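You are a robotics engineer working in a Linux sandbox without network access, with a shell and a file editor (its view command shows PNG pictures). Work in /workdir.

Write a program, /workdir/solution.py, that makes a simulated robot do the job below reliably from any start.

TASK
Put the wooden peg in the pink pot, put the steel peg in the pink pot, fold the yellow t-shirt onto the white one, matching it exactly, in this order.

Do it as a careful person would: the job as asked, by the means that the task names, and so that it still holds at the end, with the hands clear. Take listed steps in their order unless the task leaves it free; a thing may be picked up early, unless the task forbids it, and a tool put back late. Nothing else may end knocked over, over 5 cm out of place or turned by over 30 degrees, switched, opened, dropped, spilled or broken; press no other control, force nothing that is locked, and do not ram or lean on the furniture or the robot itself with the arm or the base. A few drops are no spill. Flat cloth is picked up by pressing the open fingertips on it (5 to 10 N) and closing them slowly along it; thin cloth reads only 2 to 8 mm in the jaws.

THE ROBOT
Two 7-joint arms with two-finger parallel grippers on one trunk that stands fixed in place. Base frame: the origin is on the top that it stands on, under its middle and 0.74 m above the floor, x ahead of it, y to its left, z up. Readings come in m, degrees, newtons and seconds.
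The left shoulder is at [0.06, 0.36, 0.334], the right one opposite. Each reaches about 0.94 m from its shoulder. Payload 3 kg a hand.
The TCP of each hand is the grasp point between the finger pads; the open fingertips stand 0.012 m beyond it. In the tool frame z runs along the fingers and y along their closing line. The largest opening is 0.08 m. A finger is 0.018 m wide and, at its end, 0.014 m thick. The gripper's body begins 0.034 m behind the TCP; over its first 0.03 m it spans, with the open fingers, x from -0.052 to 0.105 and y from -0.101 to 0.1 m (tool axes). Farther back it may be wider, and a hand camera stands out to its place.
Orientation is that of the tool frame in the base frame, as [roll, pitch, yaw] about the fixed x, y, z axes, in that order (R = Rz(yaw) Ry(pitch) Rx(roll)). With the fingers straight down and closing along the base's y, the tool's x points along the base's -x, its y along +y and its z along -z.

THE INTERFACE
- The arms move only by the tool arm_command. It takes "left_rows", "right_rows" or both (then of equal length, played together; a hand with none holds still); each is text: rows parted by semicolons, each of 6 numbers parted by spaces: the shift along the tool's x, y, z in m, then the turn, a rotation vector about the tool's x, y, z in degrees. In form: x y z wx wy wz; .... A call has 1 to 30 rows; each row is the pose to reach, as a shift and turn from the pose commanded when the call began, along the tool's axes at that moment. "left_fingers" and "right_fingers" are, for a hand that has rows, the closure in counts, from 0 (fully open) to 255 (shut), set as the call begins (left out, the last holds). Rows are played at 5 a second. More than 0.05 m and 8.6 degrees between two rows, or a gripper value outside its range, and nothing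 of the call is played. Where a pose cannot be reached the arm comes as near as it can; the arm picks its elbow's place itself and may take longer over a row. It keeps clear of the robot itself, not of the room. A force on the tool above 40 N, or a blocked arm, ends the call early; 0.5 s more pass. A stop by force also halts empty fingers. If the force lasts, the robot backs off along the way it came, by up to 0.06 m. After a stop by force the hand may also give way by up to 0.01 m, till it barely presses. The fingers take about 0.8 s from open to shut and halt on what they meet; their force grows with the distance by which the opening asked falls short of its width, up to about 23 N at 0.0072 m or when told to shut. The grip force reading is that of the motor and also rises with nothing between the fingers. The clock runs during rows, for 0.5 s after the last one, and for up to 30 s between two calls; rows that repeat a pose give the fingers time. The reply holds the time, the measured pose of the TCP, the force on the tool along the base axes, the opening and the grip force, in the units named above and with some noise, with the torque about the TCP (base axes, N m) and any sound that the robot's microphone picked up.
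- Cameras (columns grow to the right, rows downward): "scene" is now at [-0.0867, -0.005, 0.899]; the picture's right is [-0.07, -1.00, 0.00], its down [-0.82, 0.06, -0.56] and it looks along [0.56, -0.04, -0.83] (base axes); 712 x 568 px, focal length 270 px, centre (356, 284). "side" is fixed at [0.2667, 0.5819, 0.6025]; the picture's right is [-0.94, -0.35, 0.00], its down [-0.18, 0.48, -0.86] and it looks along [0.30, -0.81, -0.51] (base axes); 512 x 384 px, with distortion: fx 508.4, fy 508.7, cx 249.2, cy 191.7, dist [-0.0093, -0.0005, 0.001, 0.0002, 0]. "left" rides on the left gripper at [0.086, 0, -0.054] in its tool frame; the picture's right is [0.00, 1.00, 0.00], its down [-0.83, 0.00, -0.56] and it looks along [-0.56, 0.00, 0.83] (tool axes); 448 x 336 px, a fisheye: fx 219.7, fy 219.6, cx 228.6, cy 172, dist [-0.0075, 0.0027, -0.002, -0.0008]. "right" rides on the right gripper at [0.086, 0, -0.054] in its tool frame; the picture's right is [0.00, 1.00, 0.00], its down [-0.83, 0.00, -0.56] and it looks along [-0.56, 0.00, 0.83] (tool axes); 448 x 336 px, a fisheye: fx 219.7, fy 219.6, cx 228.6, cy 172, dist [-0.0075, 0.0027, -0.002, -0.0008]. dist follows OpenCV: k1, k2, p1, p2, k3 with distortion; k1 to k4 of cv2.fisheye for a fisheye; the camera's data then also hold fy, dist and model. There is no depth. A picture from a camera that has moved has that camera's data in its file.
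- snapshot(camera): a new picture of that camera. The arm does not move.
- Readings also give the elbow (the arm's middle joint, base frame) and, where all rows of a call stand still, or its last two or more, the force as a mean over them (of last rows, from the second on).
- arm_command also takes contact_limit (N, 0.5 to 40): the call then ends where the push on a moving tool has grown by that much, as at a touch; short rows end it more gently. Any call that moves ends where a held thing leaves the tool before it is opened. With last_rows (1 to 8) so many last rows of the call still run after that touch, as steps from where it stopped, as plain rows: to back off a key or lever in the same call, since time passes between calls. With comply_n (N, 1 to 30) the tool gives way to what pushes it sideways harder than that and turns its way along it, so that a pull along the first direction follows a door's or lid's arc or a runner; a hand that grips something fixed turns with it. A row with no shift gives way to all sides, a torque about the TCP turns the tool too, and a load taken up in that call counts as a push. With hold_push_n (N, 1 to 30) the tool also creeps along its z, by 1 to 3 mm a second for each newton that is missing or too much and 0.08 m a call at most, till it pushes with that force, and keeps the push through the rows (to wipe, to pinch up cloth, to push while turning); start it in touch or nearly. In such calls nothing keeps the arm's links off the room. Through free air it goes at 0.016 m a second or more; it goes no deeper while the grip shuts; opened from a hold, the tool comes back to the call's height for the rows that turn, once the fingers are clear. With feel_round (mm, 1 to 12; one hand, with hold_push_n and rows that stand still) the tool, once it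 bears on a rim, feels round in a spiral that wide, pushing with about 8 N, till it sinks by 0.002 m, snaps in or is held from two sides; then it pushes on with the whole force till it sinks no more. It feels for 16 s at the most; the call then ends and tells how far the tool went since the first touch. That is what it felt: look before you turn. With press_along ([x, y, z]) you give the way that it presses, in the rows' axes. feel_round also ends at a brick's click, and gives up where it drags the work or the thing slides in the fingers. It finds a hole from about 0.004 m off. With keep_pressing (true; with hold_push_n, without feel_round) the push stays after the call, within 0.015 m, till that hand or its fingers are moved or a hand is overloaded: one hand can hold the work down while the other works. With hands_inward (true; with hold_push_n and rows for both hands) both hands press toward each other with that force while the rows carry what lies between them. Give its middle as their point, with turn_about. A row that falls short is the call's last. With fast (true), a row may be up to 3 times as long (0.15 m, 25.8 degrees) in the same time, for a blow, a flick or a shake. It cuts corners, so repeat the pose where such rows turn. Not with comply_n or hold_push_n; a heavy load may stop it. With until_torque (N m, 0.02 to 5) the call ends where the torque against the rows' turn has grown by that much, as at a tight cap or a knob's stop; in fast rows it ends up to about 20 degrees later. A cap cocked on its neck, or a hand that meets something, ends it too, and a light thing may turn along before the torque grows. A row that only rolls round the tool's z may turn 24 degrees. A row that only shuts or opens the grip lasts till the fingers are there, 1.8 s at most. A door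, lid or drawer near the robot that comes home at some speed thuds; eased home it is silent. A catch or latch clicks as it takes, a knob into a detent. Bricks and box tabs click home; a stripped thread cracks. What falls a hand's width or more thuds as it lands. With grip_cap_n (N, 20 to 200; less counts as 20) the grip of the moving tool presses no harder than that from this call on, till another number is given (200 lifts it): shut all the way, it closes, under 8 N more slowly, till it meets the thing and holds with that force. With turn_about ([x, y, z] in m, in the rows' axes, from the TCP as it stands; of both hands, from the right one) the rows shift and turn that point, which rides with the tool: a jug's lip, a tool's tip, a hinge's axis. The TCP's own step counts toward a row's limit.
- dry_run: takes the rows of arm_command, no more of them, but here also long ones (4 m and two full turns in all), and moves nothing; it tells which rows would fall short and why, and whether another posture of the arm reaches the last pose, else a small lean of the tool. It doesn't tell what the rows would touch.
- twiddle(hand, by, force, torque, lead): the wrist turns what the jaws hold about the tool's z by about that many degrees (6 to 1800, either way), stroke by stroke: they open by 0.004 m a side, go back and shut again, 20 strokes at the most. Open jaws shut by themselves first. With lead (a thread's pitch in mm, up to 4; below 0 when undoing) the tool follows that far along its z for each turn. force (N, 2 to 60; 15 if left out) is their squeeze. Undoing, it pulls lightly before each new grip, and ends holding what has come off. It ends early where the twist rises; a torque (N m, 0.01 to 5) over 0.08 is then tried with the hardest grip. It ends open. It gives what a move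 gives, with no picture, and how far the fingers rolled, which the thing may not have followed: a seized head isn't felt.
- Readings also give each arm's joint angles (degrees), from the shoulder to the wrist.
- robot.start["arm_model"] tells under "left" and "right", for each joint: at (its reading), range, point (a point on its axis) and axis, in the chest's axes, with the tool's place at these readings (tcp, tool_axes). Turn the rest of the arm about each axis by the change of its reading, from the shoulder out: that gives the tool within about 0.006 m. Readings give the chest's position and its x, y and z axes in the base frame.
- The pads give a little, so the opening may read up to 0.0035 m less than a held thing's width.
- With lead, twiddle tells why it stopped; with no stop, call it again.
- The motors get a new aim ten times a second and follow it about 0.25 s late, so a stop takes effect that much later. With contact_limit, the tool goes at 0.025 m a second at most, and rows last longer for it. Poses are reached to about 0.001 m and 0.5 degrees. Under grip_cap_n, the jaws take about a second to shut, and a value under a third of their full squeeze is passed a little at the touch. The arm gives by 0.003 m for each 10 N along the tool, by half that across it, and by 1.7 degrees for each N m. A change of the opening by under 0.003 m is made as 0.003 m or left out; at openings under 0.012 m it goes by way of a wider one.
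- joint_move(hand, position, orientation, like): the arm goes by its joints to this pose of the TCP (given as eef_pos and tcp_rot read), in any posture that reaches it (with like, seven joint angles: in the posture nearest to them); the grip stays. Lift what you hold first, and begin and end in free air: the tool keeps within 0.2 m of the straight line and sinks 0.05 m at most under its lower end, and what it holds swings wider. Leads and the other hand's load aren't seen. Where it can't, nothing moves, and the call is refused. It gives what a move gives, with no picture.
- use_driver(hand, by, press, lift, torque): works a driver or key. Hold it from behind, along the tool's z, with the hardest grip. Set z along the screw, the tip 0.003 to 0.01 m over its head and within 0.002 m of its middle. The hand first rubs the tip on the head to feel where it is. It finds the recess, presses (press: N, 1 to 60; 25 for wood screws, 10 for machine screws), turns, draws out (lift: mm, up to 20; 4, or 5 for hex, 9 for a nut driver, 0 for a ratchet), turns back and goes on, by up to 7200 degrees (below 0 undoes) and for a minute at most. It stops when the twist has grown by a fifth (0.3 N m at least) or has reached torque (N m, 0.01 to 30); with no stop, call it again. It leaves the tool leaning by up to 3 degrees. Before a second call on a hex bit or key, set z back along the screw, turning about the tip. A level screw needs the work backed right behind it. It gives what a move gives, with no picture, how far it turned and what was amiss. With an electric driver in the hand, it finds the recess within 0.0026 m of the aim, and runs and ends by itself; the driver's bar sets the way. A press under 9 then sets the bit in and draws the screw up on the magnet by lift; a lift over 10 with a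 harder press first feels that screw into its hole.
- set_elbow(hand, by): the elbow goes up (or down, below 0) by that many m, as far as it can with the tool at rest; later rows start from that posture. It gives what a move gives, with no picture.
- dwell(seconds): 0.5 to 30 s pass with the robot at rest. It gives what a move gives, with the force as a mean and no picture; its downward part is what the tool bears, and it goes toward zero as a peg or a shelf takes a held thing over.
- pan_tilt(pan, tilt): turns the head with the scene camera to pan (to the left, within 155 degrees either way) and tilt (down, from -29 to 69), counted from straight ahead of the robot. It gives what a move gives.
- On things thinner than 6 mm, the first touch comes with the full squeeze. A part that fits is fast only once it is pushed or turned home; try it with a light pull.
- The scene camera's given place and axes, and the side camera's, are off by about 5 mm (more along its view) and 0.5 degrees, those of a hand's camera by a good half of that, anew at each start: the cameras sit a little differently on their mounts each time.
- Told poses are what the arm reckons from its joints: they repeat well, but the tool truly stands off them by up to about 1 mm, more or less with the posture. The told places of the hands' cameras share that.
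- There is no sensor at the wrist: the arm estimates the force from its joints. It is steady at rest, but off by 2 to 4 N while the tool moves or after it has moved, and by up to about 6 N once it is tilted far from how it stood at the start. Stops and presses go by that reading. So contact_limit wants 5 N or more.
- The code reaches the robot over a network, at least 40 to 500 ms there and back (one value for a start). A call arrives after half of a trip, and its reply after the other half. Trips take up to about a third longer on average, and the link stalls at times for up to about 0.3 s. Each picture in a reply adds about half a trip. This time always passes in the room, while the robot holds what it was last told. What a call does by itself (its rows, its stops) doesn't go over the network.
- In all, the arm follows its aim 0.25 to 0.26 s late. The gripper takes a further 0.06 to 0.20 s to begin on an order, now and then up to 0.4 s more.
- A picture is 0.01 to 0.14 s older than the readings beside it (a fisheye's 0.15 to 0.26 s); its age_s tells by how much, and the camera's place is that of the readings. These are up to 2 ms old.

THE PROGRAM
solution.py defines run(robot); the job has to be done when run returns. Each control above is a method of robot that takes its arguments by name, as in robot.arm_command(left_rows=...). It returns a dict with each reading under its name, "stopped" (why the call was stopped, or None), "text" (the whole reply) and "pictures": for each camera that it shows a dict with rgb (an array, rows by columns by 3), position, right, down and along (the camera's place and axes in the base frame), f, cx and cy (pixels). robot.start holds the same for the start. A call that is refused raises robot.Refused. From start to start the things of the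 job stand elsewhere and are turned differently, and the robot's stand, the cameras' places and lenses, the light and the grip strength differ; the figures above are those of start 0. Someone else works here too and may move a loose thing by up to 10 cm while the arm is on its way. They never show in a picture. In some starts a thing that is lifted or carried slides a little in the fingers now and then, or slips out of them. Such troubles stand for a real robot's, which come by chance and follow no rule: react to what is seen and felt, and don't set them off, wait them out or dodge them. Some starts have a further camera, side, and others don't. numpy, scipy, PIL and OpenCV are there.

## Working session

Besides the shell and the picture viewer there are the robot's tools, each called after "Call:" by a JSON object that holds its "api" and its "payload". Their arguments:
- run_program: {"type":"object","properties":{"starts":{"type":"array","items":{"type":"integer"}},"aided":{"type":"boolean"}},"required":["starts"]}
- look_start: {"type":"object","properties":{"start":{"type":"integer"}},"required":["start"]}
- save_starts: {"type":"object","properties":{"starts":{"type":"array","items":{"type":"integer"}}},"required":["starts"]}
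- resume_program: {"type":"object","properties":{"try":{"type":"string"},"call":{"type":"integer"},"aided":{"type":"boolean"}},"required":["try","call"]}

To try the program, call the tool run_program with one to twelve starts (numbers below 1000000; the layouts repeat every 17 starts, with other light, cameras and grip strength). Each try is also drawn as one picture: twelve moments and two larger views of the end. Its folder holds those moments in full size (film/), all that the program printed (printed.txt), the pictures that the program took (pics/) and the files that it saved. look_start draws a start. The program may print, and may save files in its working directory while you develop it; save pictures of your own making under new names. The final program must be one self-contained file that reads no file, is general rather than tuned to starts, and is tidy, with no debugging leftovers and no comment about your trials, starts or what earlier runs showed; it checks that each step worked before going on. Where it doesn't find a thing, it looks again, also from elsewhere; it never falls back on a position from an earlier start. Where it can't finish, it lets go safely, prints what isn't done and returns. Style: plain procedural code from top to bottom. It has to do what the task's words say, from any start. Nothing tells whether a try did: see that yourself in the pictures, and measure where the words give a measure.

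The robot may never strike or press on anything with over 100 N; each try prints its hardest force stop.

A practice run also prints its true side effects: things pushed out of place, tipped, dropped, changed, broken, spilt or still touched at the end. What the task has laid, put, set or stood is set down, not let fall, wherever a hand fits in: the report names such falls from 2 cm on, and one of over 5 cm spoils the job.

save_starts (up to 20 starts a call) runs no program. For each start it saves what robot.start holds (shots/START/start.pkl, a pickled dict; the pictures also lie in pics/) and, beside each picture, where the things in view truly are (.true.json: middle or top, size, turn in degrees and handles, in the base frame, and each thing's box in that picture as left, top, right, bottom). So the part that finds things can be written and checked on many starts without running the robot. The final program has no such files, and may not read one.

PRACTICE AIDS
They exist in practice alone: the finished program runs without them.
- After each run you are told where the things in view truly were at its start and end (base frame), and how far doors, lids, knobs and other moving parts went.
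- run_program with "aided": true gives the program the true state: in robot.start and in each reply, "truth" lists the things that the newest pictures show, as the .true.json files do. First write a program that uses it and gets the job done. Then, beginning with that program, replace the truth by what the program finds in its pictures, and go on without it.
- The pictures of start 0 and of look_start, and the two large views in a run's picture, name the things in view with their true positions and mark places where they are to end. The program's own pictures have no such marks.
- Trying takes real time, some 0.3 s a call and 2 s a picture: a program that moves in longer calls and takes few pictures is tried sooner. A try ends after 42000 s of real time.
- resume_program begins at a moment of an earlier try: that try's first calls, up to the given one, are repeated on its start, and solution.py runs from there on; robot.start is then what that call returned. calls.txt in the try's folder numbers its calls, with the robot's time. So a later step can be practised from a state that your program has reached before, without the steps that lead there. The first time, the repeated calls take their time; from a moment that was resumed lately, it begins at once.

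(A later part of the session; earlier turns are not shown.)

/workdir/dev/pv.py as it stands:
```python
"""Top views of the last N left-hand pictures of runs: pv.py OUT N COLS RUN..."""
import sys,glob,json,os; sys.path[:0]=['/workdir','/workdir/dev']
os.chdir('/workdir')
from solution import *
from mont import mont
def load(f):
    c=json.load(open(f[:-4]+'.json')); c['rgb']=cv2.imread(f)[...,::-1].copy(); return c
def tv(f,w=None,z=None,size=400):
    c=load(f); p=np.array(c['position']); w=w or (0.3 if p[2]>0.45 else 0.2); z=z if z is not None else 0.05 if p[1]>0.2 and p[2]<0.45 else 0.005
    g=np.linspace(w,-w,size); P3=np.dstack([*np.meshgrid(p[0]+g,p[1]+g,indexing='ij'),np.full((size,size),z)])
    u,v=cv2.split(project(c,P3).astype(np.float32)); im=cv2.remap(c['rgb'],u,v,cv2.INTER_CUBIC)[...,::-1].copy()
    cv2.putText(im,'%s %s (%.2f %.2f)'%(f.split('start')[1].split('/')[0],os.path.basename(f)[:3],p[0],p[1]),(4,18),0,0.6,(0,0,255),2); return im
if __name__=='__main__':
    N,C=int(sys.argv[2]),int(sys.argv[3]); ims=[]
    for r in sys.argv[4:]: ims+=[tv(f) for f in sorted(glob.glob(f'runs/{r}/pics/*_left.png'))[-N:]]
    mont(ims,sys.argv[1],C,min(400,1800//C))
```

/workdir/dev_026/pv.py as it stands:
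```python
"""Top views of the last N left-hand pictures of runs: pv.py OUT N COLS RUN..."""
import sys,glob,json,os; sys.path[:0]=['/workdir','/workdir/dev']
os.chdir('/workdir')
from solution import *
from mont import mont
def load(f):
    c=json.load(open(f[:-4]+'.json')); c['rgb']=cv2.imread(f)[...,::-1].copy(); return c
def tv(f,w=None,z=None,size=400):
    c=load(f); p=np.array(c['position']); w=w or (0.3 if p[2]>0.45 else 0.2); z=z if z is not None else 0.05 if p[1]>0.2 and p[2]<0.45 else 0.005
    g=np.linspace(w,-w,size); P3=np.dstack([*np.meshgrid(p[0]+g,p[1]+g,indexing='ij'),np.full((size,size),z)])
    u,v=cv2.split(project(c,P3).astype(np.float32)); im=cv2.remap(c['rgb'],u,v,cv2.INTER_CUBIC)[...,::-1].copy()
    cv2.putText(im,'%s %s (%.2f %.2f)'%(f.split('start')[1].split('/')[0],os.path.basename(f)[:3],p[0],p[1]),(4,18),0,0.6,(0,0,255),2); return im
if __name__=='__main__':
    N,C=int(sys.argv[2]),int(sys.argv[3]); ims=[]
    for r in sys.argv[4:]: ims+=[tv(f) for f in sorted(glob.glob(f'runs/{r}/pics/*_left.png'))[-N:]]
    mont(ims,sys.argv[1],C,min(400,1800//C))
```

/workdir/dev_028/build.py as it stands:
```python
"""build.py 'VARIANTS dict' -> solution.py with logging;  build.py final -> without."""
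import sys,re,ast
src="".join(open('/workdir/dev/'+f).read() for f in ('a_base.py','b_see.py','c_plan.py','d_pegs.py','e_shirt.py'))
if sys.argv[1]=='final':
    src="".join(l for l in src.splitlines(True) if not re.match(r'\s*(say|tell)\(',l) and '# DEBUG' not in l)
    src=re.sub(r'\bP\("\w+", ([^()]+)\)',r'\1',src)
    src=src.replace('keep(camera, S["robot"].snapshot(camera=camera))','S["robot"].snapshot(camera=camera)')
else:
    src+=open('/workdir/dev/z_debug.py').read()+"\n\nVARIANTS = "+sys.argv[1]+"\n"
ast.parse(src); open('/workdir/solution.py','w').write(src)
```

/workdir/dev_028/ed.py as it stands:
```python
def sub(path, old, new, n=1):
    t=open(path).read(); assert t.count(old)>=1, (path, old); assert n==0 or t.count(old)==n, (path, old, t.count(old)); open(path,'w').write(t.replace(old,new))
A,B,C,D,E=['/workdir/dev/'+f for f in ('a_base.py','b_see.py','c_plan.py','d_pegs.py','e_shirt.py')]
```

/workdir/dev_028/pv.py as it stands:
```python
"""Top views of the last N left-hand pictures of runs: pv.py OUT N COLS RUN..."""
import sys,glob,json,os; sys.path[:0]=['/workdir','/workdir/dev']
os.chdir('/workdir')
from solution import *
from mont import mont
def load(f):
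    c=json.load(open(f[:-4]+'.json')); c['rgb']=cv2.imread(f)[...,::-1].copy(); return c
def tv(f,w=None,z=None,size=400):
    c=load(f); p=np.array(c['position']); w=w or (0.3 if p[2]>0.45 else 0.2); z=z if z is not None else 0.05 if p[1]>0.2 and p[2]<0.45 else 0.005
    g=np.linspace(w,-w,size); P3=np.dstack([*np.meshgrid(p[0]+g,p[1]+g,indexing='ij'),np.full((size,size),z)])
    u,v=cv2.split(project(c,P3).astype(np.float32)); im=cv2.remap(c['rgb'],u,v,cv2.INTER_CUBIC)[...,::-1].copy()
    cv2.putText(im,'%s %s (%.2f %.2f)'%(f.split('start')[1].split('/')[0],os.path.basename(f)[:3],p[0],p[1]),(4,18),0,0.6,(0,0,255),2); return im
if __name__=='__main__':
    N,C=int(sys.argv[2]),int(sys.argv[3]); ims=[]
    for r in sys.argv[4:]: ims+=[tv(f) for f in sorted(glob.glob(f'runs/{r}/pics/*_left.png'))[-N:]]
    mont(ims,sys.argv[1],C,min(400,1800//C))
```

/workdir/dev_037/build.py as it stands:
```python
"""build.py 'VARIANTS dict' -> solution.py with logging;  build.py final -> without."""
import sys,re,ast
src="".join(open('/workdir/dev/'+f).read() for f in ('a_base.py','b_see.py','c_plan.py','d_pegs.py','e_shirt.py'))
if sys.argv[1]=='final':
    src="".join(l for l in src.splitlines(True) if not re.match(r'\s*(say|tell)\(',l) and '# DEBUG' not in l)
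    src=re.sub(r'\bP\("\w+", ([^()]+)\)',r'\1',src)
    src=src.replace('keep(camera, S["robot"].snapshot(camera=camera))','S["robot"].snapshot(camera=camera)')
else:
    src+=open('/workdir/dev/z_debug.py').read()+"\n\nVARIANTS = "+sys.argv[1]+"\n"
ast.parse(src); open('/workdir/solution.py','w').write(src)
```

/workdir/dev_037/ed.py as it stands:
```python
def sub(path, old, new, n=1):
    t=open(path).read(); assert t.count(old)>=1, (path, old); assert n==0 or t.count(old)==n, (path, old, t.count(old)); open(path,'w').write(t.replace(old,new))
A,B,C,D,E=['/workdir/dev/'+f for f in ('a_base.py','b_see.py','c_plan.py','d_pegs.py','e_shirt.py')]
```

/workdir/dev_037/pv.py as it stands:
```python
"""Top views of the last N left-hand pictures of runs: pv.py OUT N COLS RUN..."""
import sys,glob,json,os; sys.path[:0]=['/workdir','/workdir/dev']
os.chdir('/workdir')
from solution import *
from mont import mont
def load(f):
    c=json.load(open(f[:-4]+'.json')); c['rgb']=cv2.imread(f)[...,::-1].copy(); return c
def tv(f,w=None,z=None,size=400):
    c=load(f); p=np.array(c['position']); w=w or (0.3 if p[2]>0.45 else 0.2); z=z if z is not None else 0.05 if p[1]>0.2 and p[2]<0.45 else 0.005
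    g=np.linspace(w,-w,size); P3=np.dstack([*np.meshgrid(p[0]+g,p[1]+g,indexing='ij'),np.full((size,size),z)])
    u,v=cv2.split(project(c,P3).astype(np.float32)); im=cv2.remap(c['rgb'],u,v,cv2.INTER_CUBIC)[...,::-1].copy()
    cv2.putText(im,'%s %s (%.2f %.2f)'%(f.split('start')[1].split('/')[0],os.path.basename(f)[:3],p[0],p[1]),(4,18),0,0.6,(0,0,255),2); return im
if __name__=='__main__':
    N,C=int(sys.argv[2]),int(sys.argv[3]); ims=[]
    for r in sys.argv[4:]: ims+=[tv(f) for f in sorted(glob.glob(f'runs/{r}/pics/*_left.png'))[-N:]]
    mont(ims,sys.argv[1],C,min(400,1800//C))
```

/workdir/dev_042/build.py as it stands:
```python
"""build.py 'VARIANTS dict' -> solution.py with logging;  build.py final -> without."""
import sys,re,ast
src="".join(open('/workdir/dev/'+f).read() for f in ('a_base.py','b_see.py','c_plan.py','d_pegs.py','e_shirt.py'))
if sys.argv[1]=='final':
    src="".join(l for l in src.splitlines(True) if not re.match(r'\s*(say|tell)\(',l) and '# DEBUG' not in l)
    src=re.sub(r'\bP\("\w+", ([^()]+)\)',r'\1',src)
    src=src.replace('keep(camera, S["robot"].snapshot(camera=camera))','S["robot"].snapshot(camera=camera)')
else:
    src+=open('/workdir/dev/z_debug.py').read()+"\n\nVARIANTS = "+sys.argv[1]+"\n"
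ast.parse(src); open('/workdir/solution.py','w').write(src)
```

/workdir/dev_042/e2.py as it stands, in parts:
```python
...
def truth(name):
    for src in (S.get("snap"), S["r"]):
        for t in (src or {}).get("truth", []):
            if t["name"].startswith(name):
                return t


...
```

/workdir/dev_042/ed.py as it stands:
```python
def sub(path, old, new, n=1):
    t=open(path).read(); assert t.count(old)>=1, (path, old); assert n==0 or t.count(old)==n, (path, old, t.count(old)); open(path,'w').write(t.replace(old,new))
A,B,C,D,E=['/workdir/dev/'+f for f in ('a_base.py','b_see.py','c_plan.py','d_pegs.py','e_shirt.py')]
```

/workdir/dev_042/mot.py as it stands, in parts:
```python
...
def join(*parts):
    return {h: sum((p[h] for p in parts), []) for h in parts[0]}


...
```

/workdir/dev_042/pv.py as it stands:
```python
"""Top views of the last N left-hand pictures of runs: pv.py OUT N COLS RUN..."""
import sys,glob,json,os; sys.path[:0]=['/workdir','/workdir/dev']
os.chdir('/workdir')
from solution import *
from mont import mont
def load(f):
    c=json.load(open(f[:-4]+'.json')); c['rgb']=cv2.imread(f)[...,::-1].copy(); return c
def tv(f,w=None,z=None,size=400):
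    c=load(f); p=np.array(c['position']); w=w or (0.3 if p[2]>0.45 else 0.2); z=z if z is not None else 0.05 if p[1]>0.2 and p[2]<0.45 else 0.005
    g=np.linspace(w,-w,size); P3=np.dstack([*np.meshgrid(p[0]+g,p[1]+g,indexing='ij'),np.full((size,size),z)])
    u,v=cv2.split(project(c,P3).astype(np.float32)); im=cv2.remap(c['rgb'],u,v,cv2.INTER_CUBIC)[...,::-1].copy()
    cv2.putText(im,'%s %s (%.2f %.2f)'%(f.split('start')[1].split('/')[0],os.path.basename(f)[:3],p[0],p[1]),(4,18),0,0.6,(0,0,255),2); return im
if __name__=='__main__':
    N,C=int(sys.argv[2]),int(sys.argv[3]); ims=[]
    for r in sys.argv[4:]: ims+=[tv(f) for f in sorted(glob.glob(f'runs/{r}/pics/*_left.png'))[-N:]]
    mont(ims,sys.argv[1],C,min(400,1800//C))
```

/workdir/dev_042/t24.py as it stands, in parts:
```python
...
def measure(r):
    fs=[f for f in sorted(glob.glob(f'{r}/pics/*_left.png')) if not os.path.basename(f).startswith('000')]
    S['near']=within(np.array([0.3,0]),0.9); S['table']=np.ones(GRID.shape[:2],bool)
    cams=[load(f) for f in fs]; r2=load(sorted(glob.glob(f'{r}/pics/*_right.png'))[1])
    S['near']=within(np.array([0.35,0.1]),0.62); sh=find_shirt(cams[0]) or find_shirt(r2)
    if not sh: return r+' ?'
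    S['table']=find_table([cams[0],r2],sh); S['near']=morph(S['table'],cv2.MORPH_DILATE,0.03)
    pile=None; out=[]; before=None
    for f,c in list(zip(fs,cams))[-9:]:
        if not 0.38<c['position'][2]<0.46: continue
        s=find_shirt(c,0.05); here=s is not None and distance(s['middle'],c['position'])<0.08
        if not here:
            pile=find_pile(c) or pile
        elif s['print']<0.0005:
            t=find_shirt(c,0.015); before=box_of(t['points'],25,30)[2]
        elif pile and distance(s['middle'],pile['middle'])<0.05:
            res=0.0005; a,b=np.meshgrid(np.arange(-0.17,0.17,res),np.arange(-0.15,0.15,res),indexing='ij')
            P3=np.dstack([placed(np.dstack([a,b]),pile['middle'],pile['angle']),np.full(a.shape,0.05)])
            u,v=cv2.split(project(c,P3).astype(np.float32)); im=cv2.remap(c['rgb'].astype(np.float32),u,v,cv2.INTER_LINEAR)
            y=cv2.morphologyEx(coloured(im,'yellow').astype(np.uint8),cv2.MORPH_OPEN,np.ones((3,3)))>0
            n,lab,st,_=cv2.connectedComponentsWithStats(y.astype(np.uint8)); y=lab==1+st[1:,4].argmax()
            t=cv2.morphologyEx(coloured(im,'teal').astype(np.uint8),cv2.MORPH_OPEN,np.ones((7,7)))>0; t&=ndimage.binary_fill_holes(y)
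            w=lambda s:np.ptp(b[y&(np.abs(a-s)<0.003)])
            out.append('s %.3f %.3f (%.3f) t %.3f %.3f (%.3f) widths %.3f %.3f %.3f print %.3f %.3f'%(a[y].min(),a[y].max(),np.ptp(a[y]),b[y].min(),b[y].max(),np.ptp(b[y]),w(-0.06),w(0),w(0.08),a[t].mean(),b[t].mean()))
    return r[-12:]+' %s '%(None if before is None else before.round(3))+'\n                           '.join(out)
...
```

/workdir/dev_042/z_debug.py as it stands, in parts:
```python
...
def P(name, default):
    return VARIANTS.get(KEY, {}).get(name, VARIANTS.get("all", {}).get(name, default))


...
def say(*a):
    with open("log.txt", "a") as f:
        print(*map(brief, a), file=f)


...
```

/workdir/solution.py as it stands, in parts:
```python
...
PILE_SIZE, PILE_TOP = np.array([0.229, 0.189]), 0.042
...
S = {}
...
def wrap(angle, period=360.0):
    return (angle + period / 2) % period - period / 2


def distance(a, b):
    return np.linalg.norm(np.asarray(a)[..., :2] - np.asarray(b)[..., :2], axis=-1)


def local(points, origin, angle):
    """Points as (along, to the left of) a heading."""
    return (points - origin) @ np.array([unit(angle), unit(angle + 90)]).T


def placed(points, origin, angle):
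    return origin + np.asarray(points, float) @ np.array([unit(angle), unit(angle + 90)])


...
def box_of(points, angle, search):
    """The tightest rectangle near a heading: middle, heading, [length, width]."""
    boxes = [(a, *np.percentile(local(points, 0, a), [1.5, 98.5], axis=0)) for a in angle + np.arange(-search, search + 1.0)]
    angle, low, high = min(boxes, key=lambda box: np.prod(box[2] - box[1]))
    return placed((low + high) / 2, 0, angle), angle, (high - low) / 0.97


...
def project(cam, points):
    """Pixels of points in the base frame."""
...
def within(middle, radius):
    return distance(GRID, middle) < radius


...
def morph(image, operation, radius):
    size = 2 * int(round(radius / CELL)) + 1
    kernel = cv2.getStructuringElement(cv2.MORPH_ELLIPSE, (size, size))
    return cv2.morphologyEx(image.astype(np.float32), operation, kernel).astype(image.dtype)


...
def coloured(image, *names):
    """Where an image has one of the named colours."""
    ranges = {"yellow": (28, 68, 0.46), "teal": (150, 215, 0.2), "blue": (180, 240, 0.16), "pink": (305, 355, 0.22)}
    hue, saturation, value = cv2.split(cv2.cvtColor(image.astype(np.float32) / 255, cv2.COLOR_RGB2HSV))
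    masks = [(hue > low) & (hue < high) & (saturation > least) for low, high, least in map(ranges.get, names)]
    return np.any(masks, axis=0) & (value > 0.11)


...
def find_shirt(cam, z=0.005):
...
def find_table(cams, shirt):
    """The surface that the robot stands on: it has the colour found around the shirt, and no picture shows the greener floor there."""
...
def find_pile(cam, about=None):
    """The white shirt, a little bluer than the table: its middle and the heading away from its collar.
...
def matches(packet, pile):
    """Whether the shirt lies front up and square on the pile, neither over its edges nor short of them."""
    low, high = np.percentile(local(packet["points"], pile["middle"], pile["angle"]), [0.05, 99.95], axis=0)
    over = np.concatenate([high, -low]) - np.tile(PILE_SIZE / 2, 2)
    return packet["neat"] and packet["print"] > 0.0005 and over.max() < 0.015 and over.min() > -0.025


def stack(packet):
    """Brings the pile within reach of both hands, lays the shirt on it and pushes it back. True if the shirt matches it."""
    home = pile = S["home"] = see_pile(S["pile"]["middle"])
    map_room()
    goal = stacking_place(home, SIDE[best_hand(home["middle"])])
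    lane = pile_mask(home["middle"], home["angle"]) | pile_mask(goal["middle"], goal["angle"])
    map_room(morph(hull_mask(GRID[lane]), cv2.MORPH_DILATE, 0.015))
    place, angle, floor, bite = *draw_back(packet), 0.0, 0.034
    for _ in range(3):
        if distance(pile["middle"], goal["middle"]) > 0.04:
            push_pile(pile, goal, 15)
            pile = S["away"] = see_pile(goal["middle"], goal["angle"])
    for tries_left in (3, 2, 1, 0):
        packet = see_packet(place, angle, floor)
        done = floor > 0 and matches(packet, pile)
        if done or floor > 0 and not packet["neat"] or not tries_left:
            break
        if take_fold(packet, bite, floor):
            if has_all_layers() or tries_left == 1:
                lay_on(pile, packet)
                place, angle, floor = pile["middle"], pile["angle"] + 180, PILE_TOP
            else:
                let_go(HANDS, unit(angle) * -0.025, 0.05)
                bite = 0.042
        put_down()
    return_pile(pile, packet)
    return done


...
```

```bash
cd /workdir; cat > dev/t40.py <<'E'
"""Every sighting of the shirt on the pile: the program's own overhang, my finer one, the print's offset and the skew."""
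import sys,glob,os; sys.path[:0]=['/workdir','/workdir/dev']
import numpy as np
from pv import *
import solution as M
M.say=lambda *a:None
def measure(r):
    fs=sorted([f for f in glob.glob(f'{r}/pics/*_left.png')+glob.glob(f'{r}/pics/*_right.png') if not os.path.basename(f).startswith('000')])
    L=[f for f in fs if 'left' in f]; Rr=[f for f in fs if 'right' in f]
    c0,r2=load(L[0]),load(Rr[0])
    S['near']=within(np.array([0.35,0.1]),0.62); sh=find_shirt(c0) or find_shirt(r2)
    S['table']=find_table([c0,r2],sh); S['near']=morph(S['table'],cv2.MORPH_DILATE,0.03)
    pile=None; out=[]; ims=[]
    for f in fs[-11:-1]:
        c=load(f)
        if not 0.38<c['position'][2]<0.46: continue
        s=find_shirt(c,0.057); here=s is not None and distance(s['middle'],c['position'])<0.08
        if not here:
            p=find_pile(c,None if pile is None else pile['angle']); pile=p or pile
        elif s['print']>0.0005 and pile and distance(s['middle'],pile['middle'])<0.05:
            pts=local(s['points'],pile['middle'],pile['angle'])
            low,high=np.percentile(pts,[0.05,99.95],axis=0); over=np.concatenate([high,-low])-np.tile(PILE_SIZE/2,2)
            mid,ang,size=box_of(s['points'],pile['angle'],15)
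            res=0.0005; a,b=np.meshgrid(np.arange(-0.15,0.15,res),np.arange(-0.13,0.13,res),indexing='ij')
            P3=np.dstack([placed(np.dstack([a,b]),pile['middle'],pile['angle']),np.full(a.shape,0.05)])
            u,v=cv2.split(project(c,P3).astype(np.float32)); im=cv2.remap(c['rgb'].astype(np.float32),u,v,cv2.INTER_LINEAR)
            y=cv2.morphologyEx(coloured(im,'yellow').astype(np.uint8),cv2.MORPH_OPEN,np.ones((3,3)))>0
            n,lab,st,_=cv2.connectedComponentsWithStats(y.astype(np.uint8)); y=lab==1+st[1:,4].argmax()
            fine=np.array([a[y].max(),b[y].max(),-a[y].min(),-b[y].min()])-np.tile(PILE_SIZE/2,2)
            t=cv2.morphologyEx(coloured(im,'teal').astype(np.uint8),cv2.MORPH_OPEN,np.ones((7,7)))>0; t&=ndimage.binary_fill_holes(y)
            f4=lambda x:' '.join('%+5.1f'%(1000*v) for v in x)
            out.append('%s %s own %s (%4.1f) | fine %s (%4.1f) | print t %+5.1f skew %+4.1f fill %.3f'%(r[-3:],os.path.basename(f)[:3],f4(over),1000*over.max(),f4(fine),1000*fine.max(),1000*b[t].mean(),wrap(ang-pile['angle']),s['area']/np.prod(size)))
            im=im[...,::-1].astype(np.uint8).copy(); cv2.rectangle(im,(260-189,300-229),(260+189,300+229),(255,0,0),1); cv2.line(im,(260,0),(260,600),(255,0,0),1)
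            cv2.putText(im,'%s %s  %.1f'%(r[-3:],os.path.basename(f)[:3],1000*fine.max()),(4,24),0,0.9,(0,0,255),2); ims.append(cv2.resize(im,(260,300),interpolation=cv2.INTER_AREA))
    return out or [r+' none'],ims
if __name__=='__main__':
    from multiprocessing import Pool
    cv2.setNumThreads(1)
    R=Pool(4).map(measure,sys.argv[1:])
    for o,_ in R: print('\n'.join(o))
    ims=sum((x[1] for x in R),[]); n=min(6,len(ims)); ims+=[0*ims[0]]*(-len(ims)%n)
    cv2.imwrite('v/m.png',np.vstack([np.hstack(ims[i:i+n]) for i in range(0,len(ims),n)]))
E
python3 dev/t40.py runs/042_start* runs/043_start*
```

```text
306 174 own  -0.5  -5.9  -4.0  +4.8 ( 4.8) | fine  +2.0  -3.5  +2.0  +7.0 ( 7.0) | print t -10.6 skew +3.0 fill 0.989
307 185 own +10.3  +5.2  -5.2  +7.7 (10.3) | fine +13.5  +7.5  -0.0 +10.0 (13.5) | print t  -5.3 skew +1.0 fill 0.981
308 168 own  +7.0  -9.3  -1.3  +2.1 ( 7.0) | fine +10.0  -7.0  +4.5  +5.0 (10.0) | print t  -5.8 skew +3.0 fill 0.990
309 153 own  -0.7  -7.9  -7.8  +1.5 ( 1.5) | fine  +2.0  -5.0  -3.0  +4.5 ( 4.5) | print t  -2.9 skew +1.0 fill 0.997
310 158 own  +3.2 -12.5  -3.5  +4.3 ( 4.3) | fine  +6.0 -10.5  +1.0  +7.5 ( 7.5) | print t  -4.2 skew +3.0 fill 0.998
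311 168 own  +6.9  +5.8  -9.8  +4.5 ( 6.9) | fine +10.0  +8.5  -6.5  +7.5 (10.0) | print t  +5.7 skew +1.0 fill 0.972
312 149 own  +3.2  -1.1 -17.8  +3.0 ( 3.2) | fine  +5.5  +1.0 -13.5  +6.5 ( 6.5) | print t  +4.9 skew +1.0 fill 0.976
313 164 own  -4.5 -10.5  +1.5  +3.5 ( 3.5) | fine  -2.0  -5.5  +6.5  +7.0 ( 7.0) | print t -12.6 skew +2.0 fill 0.996
314 157 own  +5.3 -12.1  -8.2  +4.6 ( 5.3) | fine  +8.5  -9.5  -3.0  +7.5 ( 8.5) | print t  -8.2 skew +5.0 fill 0.993
315 167 own  +0.9  -0.0  -5.7  -2.8 ( 0.9) | fine  +4.0  +5.5  -0.5  -0.5 ( 5.5) | print t  -4.9 skew +1.0 fill 0.986
316 150 own  -1.9  +5.1  -3.2  -5.8 ( 5.1) | fine  +0.5  +8.0  +1.5  -2.5 ( 8.0) | print t  +8.5 skew +0.0 fill 0.992
317 153 own  -3.4  -7.4  -4.1  +7.5 ( 7.5) | fine  +0.0  -5.0  +1.0 +10.0 (10.0) | print t -12.4 skew +3.0 fill 0.994
318 167 own  +1.3  -4.1  -8.2  +4.8 ( 4.8) | fine  +4.0  -0.5  -4.0  +8.0 ( 8.0) | print t  -4.6 skew +3.0 fill 0.984
319 167 own  +2.8  -2.5 -12.2 +14.3 (14.3) | fine  +6.0  +2.0  -6.5 +17.5 (17.5) | print t -18.1 skew +5.0 fill 0.974
320 158 own  -1.5  +3.6  +7.5  -0.3 ( 7.5) | fine  +2.5  +6.0 +13.0  +3.0 (13.0) | print t  +7.5 skew -3.0 fill 0.968
322 170 own  +9.7  -2.0  -6.9  +5.9 ( 9.7) | fine +13.5  +1.0  -1.0 +11.5 (13.5) | print t  -6.2 skew +3.0 fill 0.992
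338 161 own  -0.4  -9.7  -9.9 +15.2 (15.2) | fine  +2.5  -6.0  -5.0 +18.5 (18.5) | print t -11.8 skew +5.0 fill 0.992
338 175 own  -7.6  -2.9  -3.0  -3.0 (-2.9) | fine  -5.0  -0.5  +2.5  -0.5 ( 2.5) | print t  -1.6 skew +1.0 fill 1.000
```

```bash
cd /workdir; python3 dev/build.py final && cmp solution.py dev/final_042.py && echo "parts == final_042"
python3 - <<'E'
import sys; sys.path.insert(0,'/workdir/dev')
from ed import *
sub(E,'''        done = floor > 0 and matches(packet, pile)
''','''        done = floor > 0 and matches(packet, pile)
        say("   lay", tries_left, done, truth("yellow"), truth("folded white"), truth("folded blue"))
        if P("force", False) and tries_left: done = False  # DEBUG
''')
sub(E,'''    """Whether the shirt lies front up and square on the pile, neither over its edges nor short of them."""
''','''    """Whether the shirt lies front up and square on the pile, neither over its edges nor short of them.
    Its rounded edges reach a little beyond the outline that is seen."""
''')
sub(E,'''    over = np.concatenate([high, -low]) - np.tile(PILE_SIZE / 2, 2)
''','''    over = np.concatenate([high, -low]) + 0.004 - np.tile(PILE_SIZE / 2, 2)
''')
E
python3 dev/build.py '{"all":{"force":True}}'
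```

```text
parts == final_042
```

Call:
{"api": "run_program", "payload": {"starts": [319,320,307,322,311], "aided": true}}

```text
start 319: the program ran to its end; ended at 446 s after 188 calls; force stops 0; side effects: none; picture: runs/044_start319/film.png
truly, at the start (base frame, m): wooden peg middle [0.607, -0.152, 0.008], turned 179.0 degrees; pink pot middle [0.476, -0.206, 0.025], turned 101.0 degrees; steel peg middle [0.65, -0.306, 0.008], turned 108.0 degrees; yellow t-shirt middle [0.523, 0.179, 0.032], its own corners (two of the hem, then the upper outer ends) [[0.444, 0.175, 0.001], [0.516, 0.183, 0.001], [0.572, 0.081, 0.001], [0.468, 0.256, 0.001]], the middle of its top edge [0.607, 0.157, 0.005], 20% lying open
truly, at the end (base frame, m): wooden peg middle [0.474, -0.209, 0.012], turned 179.0 degrees; pink pot middle [0.476, -0.206, 0.025], turned 101.0 degrees; steel peg middle [0.473, -0.201, 0.028], turned 91.0 degrees; yellow t-shirt middle [0.571, 0.564, 0.058], its own corners (two of the hem, then the upper outer ends) [[0.509, 0.504, 0.047], [0.503, 0.614, 0.049], [0.517, 0.654, 0.051], [0.538, 0.502, 0.063]], the middle of its top edge [0.436, 0.55, 0.043], 30% lying open; folded white t-shirt middle [0.547, 0.568, 0.031], turned 94.0 degrees; folded blue t-shirt middle [0.546, 0.561, 0.01], turned 93.0 degrees; blue washing trug middle [0.241, 0.579, 0.043], turned 0.0 degrees
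Stopped: the shirt does not lie squarely on the pile
Not done: match it to the white one

start 320: the program ran to its end; ended at 414 s after 162 calls; force stops 0; side effects: none; picture: runs/044_start320/film.png
truly, at the start (base frame, m): wooden peg middle [0.645, -0.158, 0.008], turned -138.0 degrees; pink pot middle [0.521, -0.227, 0.025], turned -119.0 degrees; steel peg middle [0.647, -0.284, 0.008], turned 120.0 degrees; yellow t-shirt middle [0.517, 0.161, 0.032], its own corners (two of the hem, then the upper outer ends) [[0.596, 0.165, 0.001], [0.524, 0.157, 0.001], [0.468, 0.259, 0.001], [0.572, 0.084, 0.001]], the middle of its top edge [0.433, 0.183, 0.005], 20% lying open; folded white t-shirt middle [0.552, 0.493, 0.031], turned 95.0 degrees; folded blue t-shirt middle [0.551, 0.487, 0.01], turned 93.0 degrees
truly, at the end (base frame, m): wooden peg middle [0.522, -0.227, 0.012], turned -138.0 degrees; pink pot middle [0.521, -0.227, 0.025], turned -119.0 degrees; steel peg middle [0.522, -0.227, 0.028], turned 131.0 degrees; yellow t-shirt middle [0.562, 0.497, 0.054], its own corners (two of the hem, then the upper outer ends) [[0.468, 0.451, 0.049], [0.459, 0.533, 0.05], [0.514, 0.55, 0.053], [0.542, 0.445, 0.057]], the middle of its top edge [0.452, 0.486, 0.043], 28% lying open; folded white t-shirt middle [0.556, 0.499, 0.031], turned 94.0 degrees; folded blue t-shirt middle [0.555, 0.493, 0.01], turned 93.0 degrees
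Done.

start 307: the program ran to its end; ended at 368 s after 170 calls; force stops 1, the hardest at 54 N; side effects: none; picture: runs/044_start307/film.png
truly, at the start (base frame, m): wooden peg middle [0.646, -0.149, 0.008], turned -71.0 degrees; pink pot middle [0.513, -0.149, 0.025], turned -68.0 degrees; steel peg middle [0.614, -0.293, 0.008], turned 85.0 degrees; yellow t-shirt middle [0.523, 0.179, 0.032], its own corners (two of the hem, then the upper outer ends) [[0.444, 0.175, 0.001], [0.516, 0.183, 0.001], [0.572, 0.081, 0.001], [0.468, 0.256, 0.001]], the middle of its top edge [0.607, 0.157, 0.005], 20% lying open; folded white t-shirt middle [0.54, 0.56, 0.031], turned 86.0 degrees; folded blue t-shirt middle [0.542, 0.561, 0.01], turned 83.0 degrees
truly, at the end (base frame, m): wooden peg middle [0.513, -0.15, 0.012], turned -71.0 degrees; pink pot middle [0.513, -0.149, 0.025], turned -68.0 degrees; steel peg middle [0.516, -0.146, 0.028], turned 19.0 degrees; yellow t-shirt middle [0.564, 0.565, 0.055], its own corners (two of the hem, then the upper outer ends) [[0.45, 0.529, 0.051], [0.475, 0.623, 0.061], [0.527, 0.621, 0.054], [0.53, 0.507, 0.053]], the middle of its top edge [0.45, 0.576, 0.045], 27% lying open; folded white t-shirt middle [0.545, 0.564, 0.031], turned 84.0 degrees; folded blue t-shirt middle [0.546, 0.565, 0.01], turned 83.0 degrees; blue washing trug middle [0.229, 0.571, 0.043], turned -5.0 degrees
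Done.

start 322: the program ran to its end; ended at 420 s after 167 calls; force stops 1, the hardest at 48 N; side effects: none; picture: runs/044_start322/film.png
truly, at the start (base frame, m): wooden peg middle [0.647, -0.14, 0.008], turned 118.0 degrees; pink pot middle [0.492, -0.207, 0.025], turned 122.0 degrees; steel peg middle [0.629, -0.244, 0.008], turned 25.0 degrees; yellow t-shirt middle [0.523, 0.179, 0.032], its own corners (two of the hem, then the upper outer ends) [[0.444, 0.175, 0.001], [0.516, 0.183, 0.001], [0.572, 0.081, 0.001], [0.468, 0.256, 0.001]], the middle of its top edge [0.607, 0.157, 0.005], 20% lying open
truly, at the end (base frame, m): wooden peg middle [0.491, -0.206, 0.012], turned 119.0 degrees; pink pot middle [0.492, -0.207, 0.025], turned 122.0 degrees; steel peg middle [0.494, -0.206, 0.028], turned 31.0 degrees; yellow t-shirt middle [0.578, 0.548, 0.055], its own corners (two of the hem, then the upper outer ends) [[0.491, 0.499, 0.05], [0.469, 0.612, 0.047], [0.54, 0.632, 0.057], [0.551, 0.49, 0.059]], the middle of its top edge [0.462, 0.555, 0.043], 28% lying open; folded white t-shirt middle [0.56, 0.547, 0.031], turned 88.0 degrees; folded blue t-shirt middle [0.561, 0.545, 0.01], turned 87.0 degrees
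Stopped: the shirt does not lie squarely on the pile
Not done: match it to the white one

start 311: the program ran to its end; ended at 413 s after 169 calls; force stops 1, the hardest at 58 N; side effects: none; picture: runs/044_start311/film.png
truly, at the start (base frame, m): wooden peg middle [0.612, -0.142, 0.008], turned 103.0 degrees; pink pot middle [0.467, -0.243, 0.025], turned -39.0 degrees; steel peg middle [0.609, -0.268, 0.008], turned 94.0 degrees; yellow t-shirt middle [0.523, 0.179, 0.032], its own corners (two of the hem, then the upper outer ends) [[0.444, 0.175, 0.001], [0.516, 0.183, 0.001], [0.572, 0.081, 0.001], [0.468, 0.256, 0.001]], the middle of its top edge [0.607, 0.157, 0.005], 20% lying open
truly, at the end (base frame, m): wooden peg middle [0.468, -0.242, 0.012], turned 102.0 degrees; pink pot middle [0.467, -0.243, 0.025], turned -39.0 degrees; steel peg middle [0.465, -0.243, 0.028], turned -168.0 degrees; yellow t-shirt middle [0.551, 0.543, 0.054], its own corners (two of the hem, then the upper outer ends) [[0.443, 0.498, 0.052], [0.45, 0.569, 0.054], [0.514, 0.601, 0.054], [0.525, 0.477, 0.053]], the middle of its top edge [0.443, 0.536, 0.052], 27% lying open; folded white t-shirt middle [0.549, 0.545, 0.031], turned 92.0 degrees; folded blue t-shirt middle [0.548, 0.54, 0.01], turned 92.0 degrees
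Done.
```

```bash
cd /workdir; sed -i 's/fs\[-11:-1\]/fs[-13:-1]/' dev/t40.py; python3 dev/t40.py runs/044_start*; for r in runs/044_start*; do echo "== $r"; awk '/misfit/{f=1} f' $r/log.txt | grep -E "misfit|packet|shut|lay " | cut -c1-190; done
```

```text
307 171 own  +5.9  +7.5 -11.0  -1.6 ( 7.5) | fine  +9.5 +10.0  -5.5  +1.0 (10.0) | print t  -1.8 skew +0.0 fill 0.990
307 184 own  +6.0  +7.5 -11.0  -2.3 ( 7.5) | fine  +9.5 +10.5  -5.5  +0.5 (10.5) | print t  -1.6 skew +0.0 fill 0.989
307 197 own  +5.9  +7.6 -11.1  -2.5 ( 7.6) | fine  +9.5 +11.0  -6.0  -0.0 (11.0) | print t  -1.3 skew +0.0 fill 0.989
311 167 own  -0.6  +0.0  -7.0  +7.4 ( 7.4) | fine  +2.5  +2.5  -3.0 +11.5 (11.5) | print t  +0.3 skew +3.0 fill 0.988
311 181 own  -3.0  -4.5  -8.9  +5.0 ( 5.0) | fine  -0.5  -2.5  -3.5  +7.5 ( 7.5) | print t  -4.4 skew +1.0 fill 0.998
311 195 own -10.1  +1.5  -0.7  +6.0 ( 6.0) | fine  -7.5  +4.0  +4.0  +8.5 ( 8.5) | print t  -1.3 skew +2.0 fill 0.985
319 192 own +11.8  +1.0  -6.9  +5.3 (11.8) | fine +15.0  +4.0  -2.0  +7.5 (15.0) | print t -23.6 skew +3.0 fill 0.963
319 204 own +11.9  +1.2  -6.9  +4.8 (11.9) | fine +15.0  +4.5  -2.0  +7.5 (15.0) | print t -23.4 skew +3.0 fill 0.963
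319 216 own +11.8  +1.2  -6.9  +4.7 (11.8) | fine +15.0  +4.5  -2.5  +7.5 (15.0) | print t -23.4 skew +3.0 fill 0.964
320 158 own  -2.3  -4.8  -4.2  +2.6 ( 2.6) | fine  +0.5  -2.5  +0.5  +5.5 ( 5.5) | print t  -1.8 skew +0.0 fill 0.990
320 173 own  -5.8  -1.2  -2.3  +1.2 ( 1.2) | fine  -3.0  +1.0  +2.5  +4.0 ( 4.0) | print t  +1.5 skew +0.0 fill 0.996
320 187 own  -5.2  -3.1  -5.3  +7.9 ( 7.9) | fine  -2.0  -0.5  -0.0 +11.0 (11.0) | print t  -2.4 skew +3.0 fill 0.994
322 171 own  +9.5  +1.5 -10.5 +11.5 (11.5) | fine +13.0  +4.5  -5.0 +15.0 (15.0) | print t  -1.8 skew +3.0 fill 0.982
322 183 own  +9.5  +1.5 -10.5 +11.4 (11.4) | fine +13.5  +5.0  -5.5 +14.5 (14.5) | print t  -1.5 skew +3.0 fill 0.982
322 195 own  +9.5  +1.5 -10.5 +11.4 (11.4) | fine +13.0  +4.5  -5.0 +14.5 (14.5) | print t  -1.3 skew +2.0 fill 0.982
== runs/044_start307
   misfit [0.010 0.012 -0.007 0.0020]
   lay 2 True {centre:[0.538 0.294 0.055] top_z:0.080 own_corners:[[0.427 0.250 0.051] [0.447 0.347 0.062] [0.499 0.347 0.054] [0.508 0.233 0.053]] lies_open:0.270 neck:[0.424 0.298 0.045]} 
   packet [0.534 0.295] 176 [0.215 0.187] fill 0.989 True
   misfit [0.010 0.012 -0.007 0.0020]
   lay 1 True {centre:[0.538 0.294 0.055] top_z:0.080 own_corners:[[0.427 0.250 0.051] [0.447 0.347 0.062] [0.499 0.347 0.054] [0.508 0.233 0.053]] lies_open:0.270 neck:[0.424 0.298 0.045]} 
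   packet [0.534 0.295] 176 [0.215 0.188] fill 0.989 True
   misfit [0.010 0.012 -0.007 0.0010]
   lay 0 True {centre:[0.538 0.294 0.055] top_z:0.080 own_corners:[[0.427 0.250 0.051] [0.447 0.347 0.062] [0.499 0.347 0.054] [0.508 0.233 0.053]] lies_open:0.270 neck:[0.424 0.298 0.045]} 
   packet [0.560 0.568] 174 [0.215 0.188] fill 0.989 True
== runs/044_start311
   misfit [0.0030 0.0040 -0.0030 0.011]
   lay 2 True {centre:[0.573 0.222 0.056] top_z:0.078 own_corners:[[0.480 0.149 0.048] [0.488 0.261 0.054] [0.546 0.289 0.056] [0.550 0.157 0.054]] lies_open:0.270 neck:[0.461 0.209 0.043]} 
[shut] t=335.1 real=4620 | l 0.636 0.304 0.066 -84 -0 -0 F[0.5, -1.3, 1.1] w0.0070 | r 0.648 0.161 0.073 97 0 0 F[-0.8, -0.3, 0.4] w0.0067
   packet [0.567 0.221] 184 [0.208 0.185] fill 0.998 True
   misfit [0.0010 -0.000 -0.005 0.009]
   lay 1 True {centre:[0.571 0.217 0.056] top_z:0.077 own_corners:[[0.481 0.174 0.048] [0.469 0.247 0.047] [0.530 0.279 0.055] [0.549 0.156 0.056]] lies_open:0.270 neck:[0.465 0.204 0.043]} 
[shut] t=369.9 real=5190 | l 0.637 0.298 0.061 -86 0 -0 F[2.2, -1.2, 6.3] w0.0073 | r 0.648 0.155 0.063 95 -0 0 F[1.5, -0.2, 4.7] w0.0078
   packet [0.560 0.223] 186 [0.212 0.189] fill 0.985 True
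   misfit [-0.006 0.005 0.0030 0.010]
   lay 0 True {centre:[0.563 0.218 0.054] top_z:0.075 own_corners:[[0.456 0.173 0.052] [0.462 0.244 0.054] [0.525 0.277 0.054] [0.537 0.152 0.052]] lies_open:0.270 neck:[0.455 0.211 0.053]} 
   packet [0.547 0.548] 185 [0.212 0.189] fill 0.988 True
== runs/044_start319
   misfit [0.016 0.005 -0.0030 0.009]
   lay 2 False {centre:[0.598 0.211 0.058] top_z:0.084 own_corners:[[0.537 0.150 0.047] [0.529 0.260 0.049] [0.542 0.300 0.051] [0.566 0.148 0.063]] lies_open:0.300 neck:[0.463 0.196 0.043]}
   packet [0.587 0.209] 188 [0.228 0.186] fill 0.963 True
   misfit [0.016 0.005 -0.0030 0.009]
   lay 1 False {centre:[0.598 0.211 0.058] top_z:0.084 own_corners:[[0.537 0.150 0.047] [0.529 0.260 0.049] [0.542 0.300 0.051] [0.566 0.148 0.063]] lies_open:0.300 neck:[0.463 0.196 0.043]}
   packet [0.587 0.209] 188 [0.228 0.186] fill 0.964 True
   misfit [0.016 0.005 -0.0030 0.009]
   lay 0 False {centre:[0.598 0.211 0.058] top_z:0.084 own_corners:[[0.537 0.150 0.047] [0.529 0.260 0.049] [0.542 0.300 0.051] [0.566 0.148 0.063]] lies_open:0.300 neck:[0.463 0.196 0.043]}
   packet [0.560 0.562] 186 [0.228 0.186] fill 0.962 True
    need(stack(packet), "the shirt does not lie squarely on the pile")
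== runs/044_start320
   misfit [0.0020 -0.0010 -0.000 0.007]
   lay 2 True {centre:[0.582 0.213 0.056] top_z:0.079 own_corners:[[0.510 0.166 0.049] [0.492 0.247 0.047] [0.537 0.268 0.062] [0.569 0.164 0.058]] lies_open:0.270 neck:[0.466 0.205 0.043]} 
[shut] t=333.9 real=4223 | l 0.647 0.291 0.061 -85 0 0 F[2.6, -2.4, 7.9] w0.0068 | r 0.658 0.151 0.062 95 0 -0 F[3.0, 1.1, 7.6] w0.0072
   packet [0.571 0.217] 185 [0.213 0.181] fill 0.996 True
   misfit [-0.0020 0.0030 0.0020 0.005]
   lay 1 True {centre:[0.578 0.215 0.054] top_z:0.072 own_corners:[[0.490 0.163 0.050] [0.480 0.244 0.055] [0.531 0.267 0.053] [0.560 0.162 0.056]] lies_open:0.290 neck:[0.464 0.210 0.043]} 
[shut] t=368.9 real=4854 | l 0.644 0.294 0.061 -85 0 -0 F[0.2, 1.0, 8.1] w0.0072 | r 0.657 0.153 0.062 95 0 -0 F[2.8, 0.4, 6.1] w0.0068
   packet [0.573 0.214] 188 [0.210 0.183] fill 0.994 True
   misfit [-0.0010 0.0010 -0.0010 0.012]
   lay 0 True {centre:[0.579 0.212 0.054] top_z:0.074 own_corners:[[0.486 0.163 0.049] [0.476 0.245 0.050] [0.530 0.263 0.053] [0.561 0.160 0.057]] lies_open:0.280 neck:[0.469 0.198 0.043]} 
   packet [0.555 0.499] 186 [0.210 0.183] fill 0.995 True
== runs/044_start322
   misfit [0.014 0.006 -0.006 0.016]
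   lay 2 False {centre:[0.563 0.262 0.055] top_z:0.078 own_corners:[[0.477 0.210 0.050] [0.451 0.321 0.048] [0.522 0.344 0.057] [0.538 0.203 0.059]] lies_open:0.280 neck:[0.446 0.264 0.043]}
   packet [0.557 0.264] 183 [0.215 0.191] fill 0.982 True
   misfit [0.014 0.006 -0.006 0.015]
   lay 1 False {centre:[0.563 0.262 0.055] top_z:0.078 own_corners:[[0.477 0.210 0.050] [0.451 0.321 0.048] [0.522 0.344 0.057] [0.538 0.203 0.059]] lies_open:0.280 neck:[0.447 0.265 0.043]}
   packet [0.557 0.264] 182 [0.215 0.191] fill 0.982 True
   misfit [0.014 0.006 -0.006 0.015]
   lay 0 False {centre:[0.563 0.262 0.055] top_z:0.078 own_corners:[[0.477 0.210 0.050] [0.451 0.321 0.048] [0.522 0.344 0.057] [0.538 0.203 0.059]] lies_open:0.280 neck:[0.447 0.265 0.043]}
   packet [0.572 0.550] 180 [0.214 0.190] fill 0.994 True
    need(stack(packet), "the shirt does not lie squarely on the pile")
```

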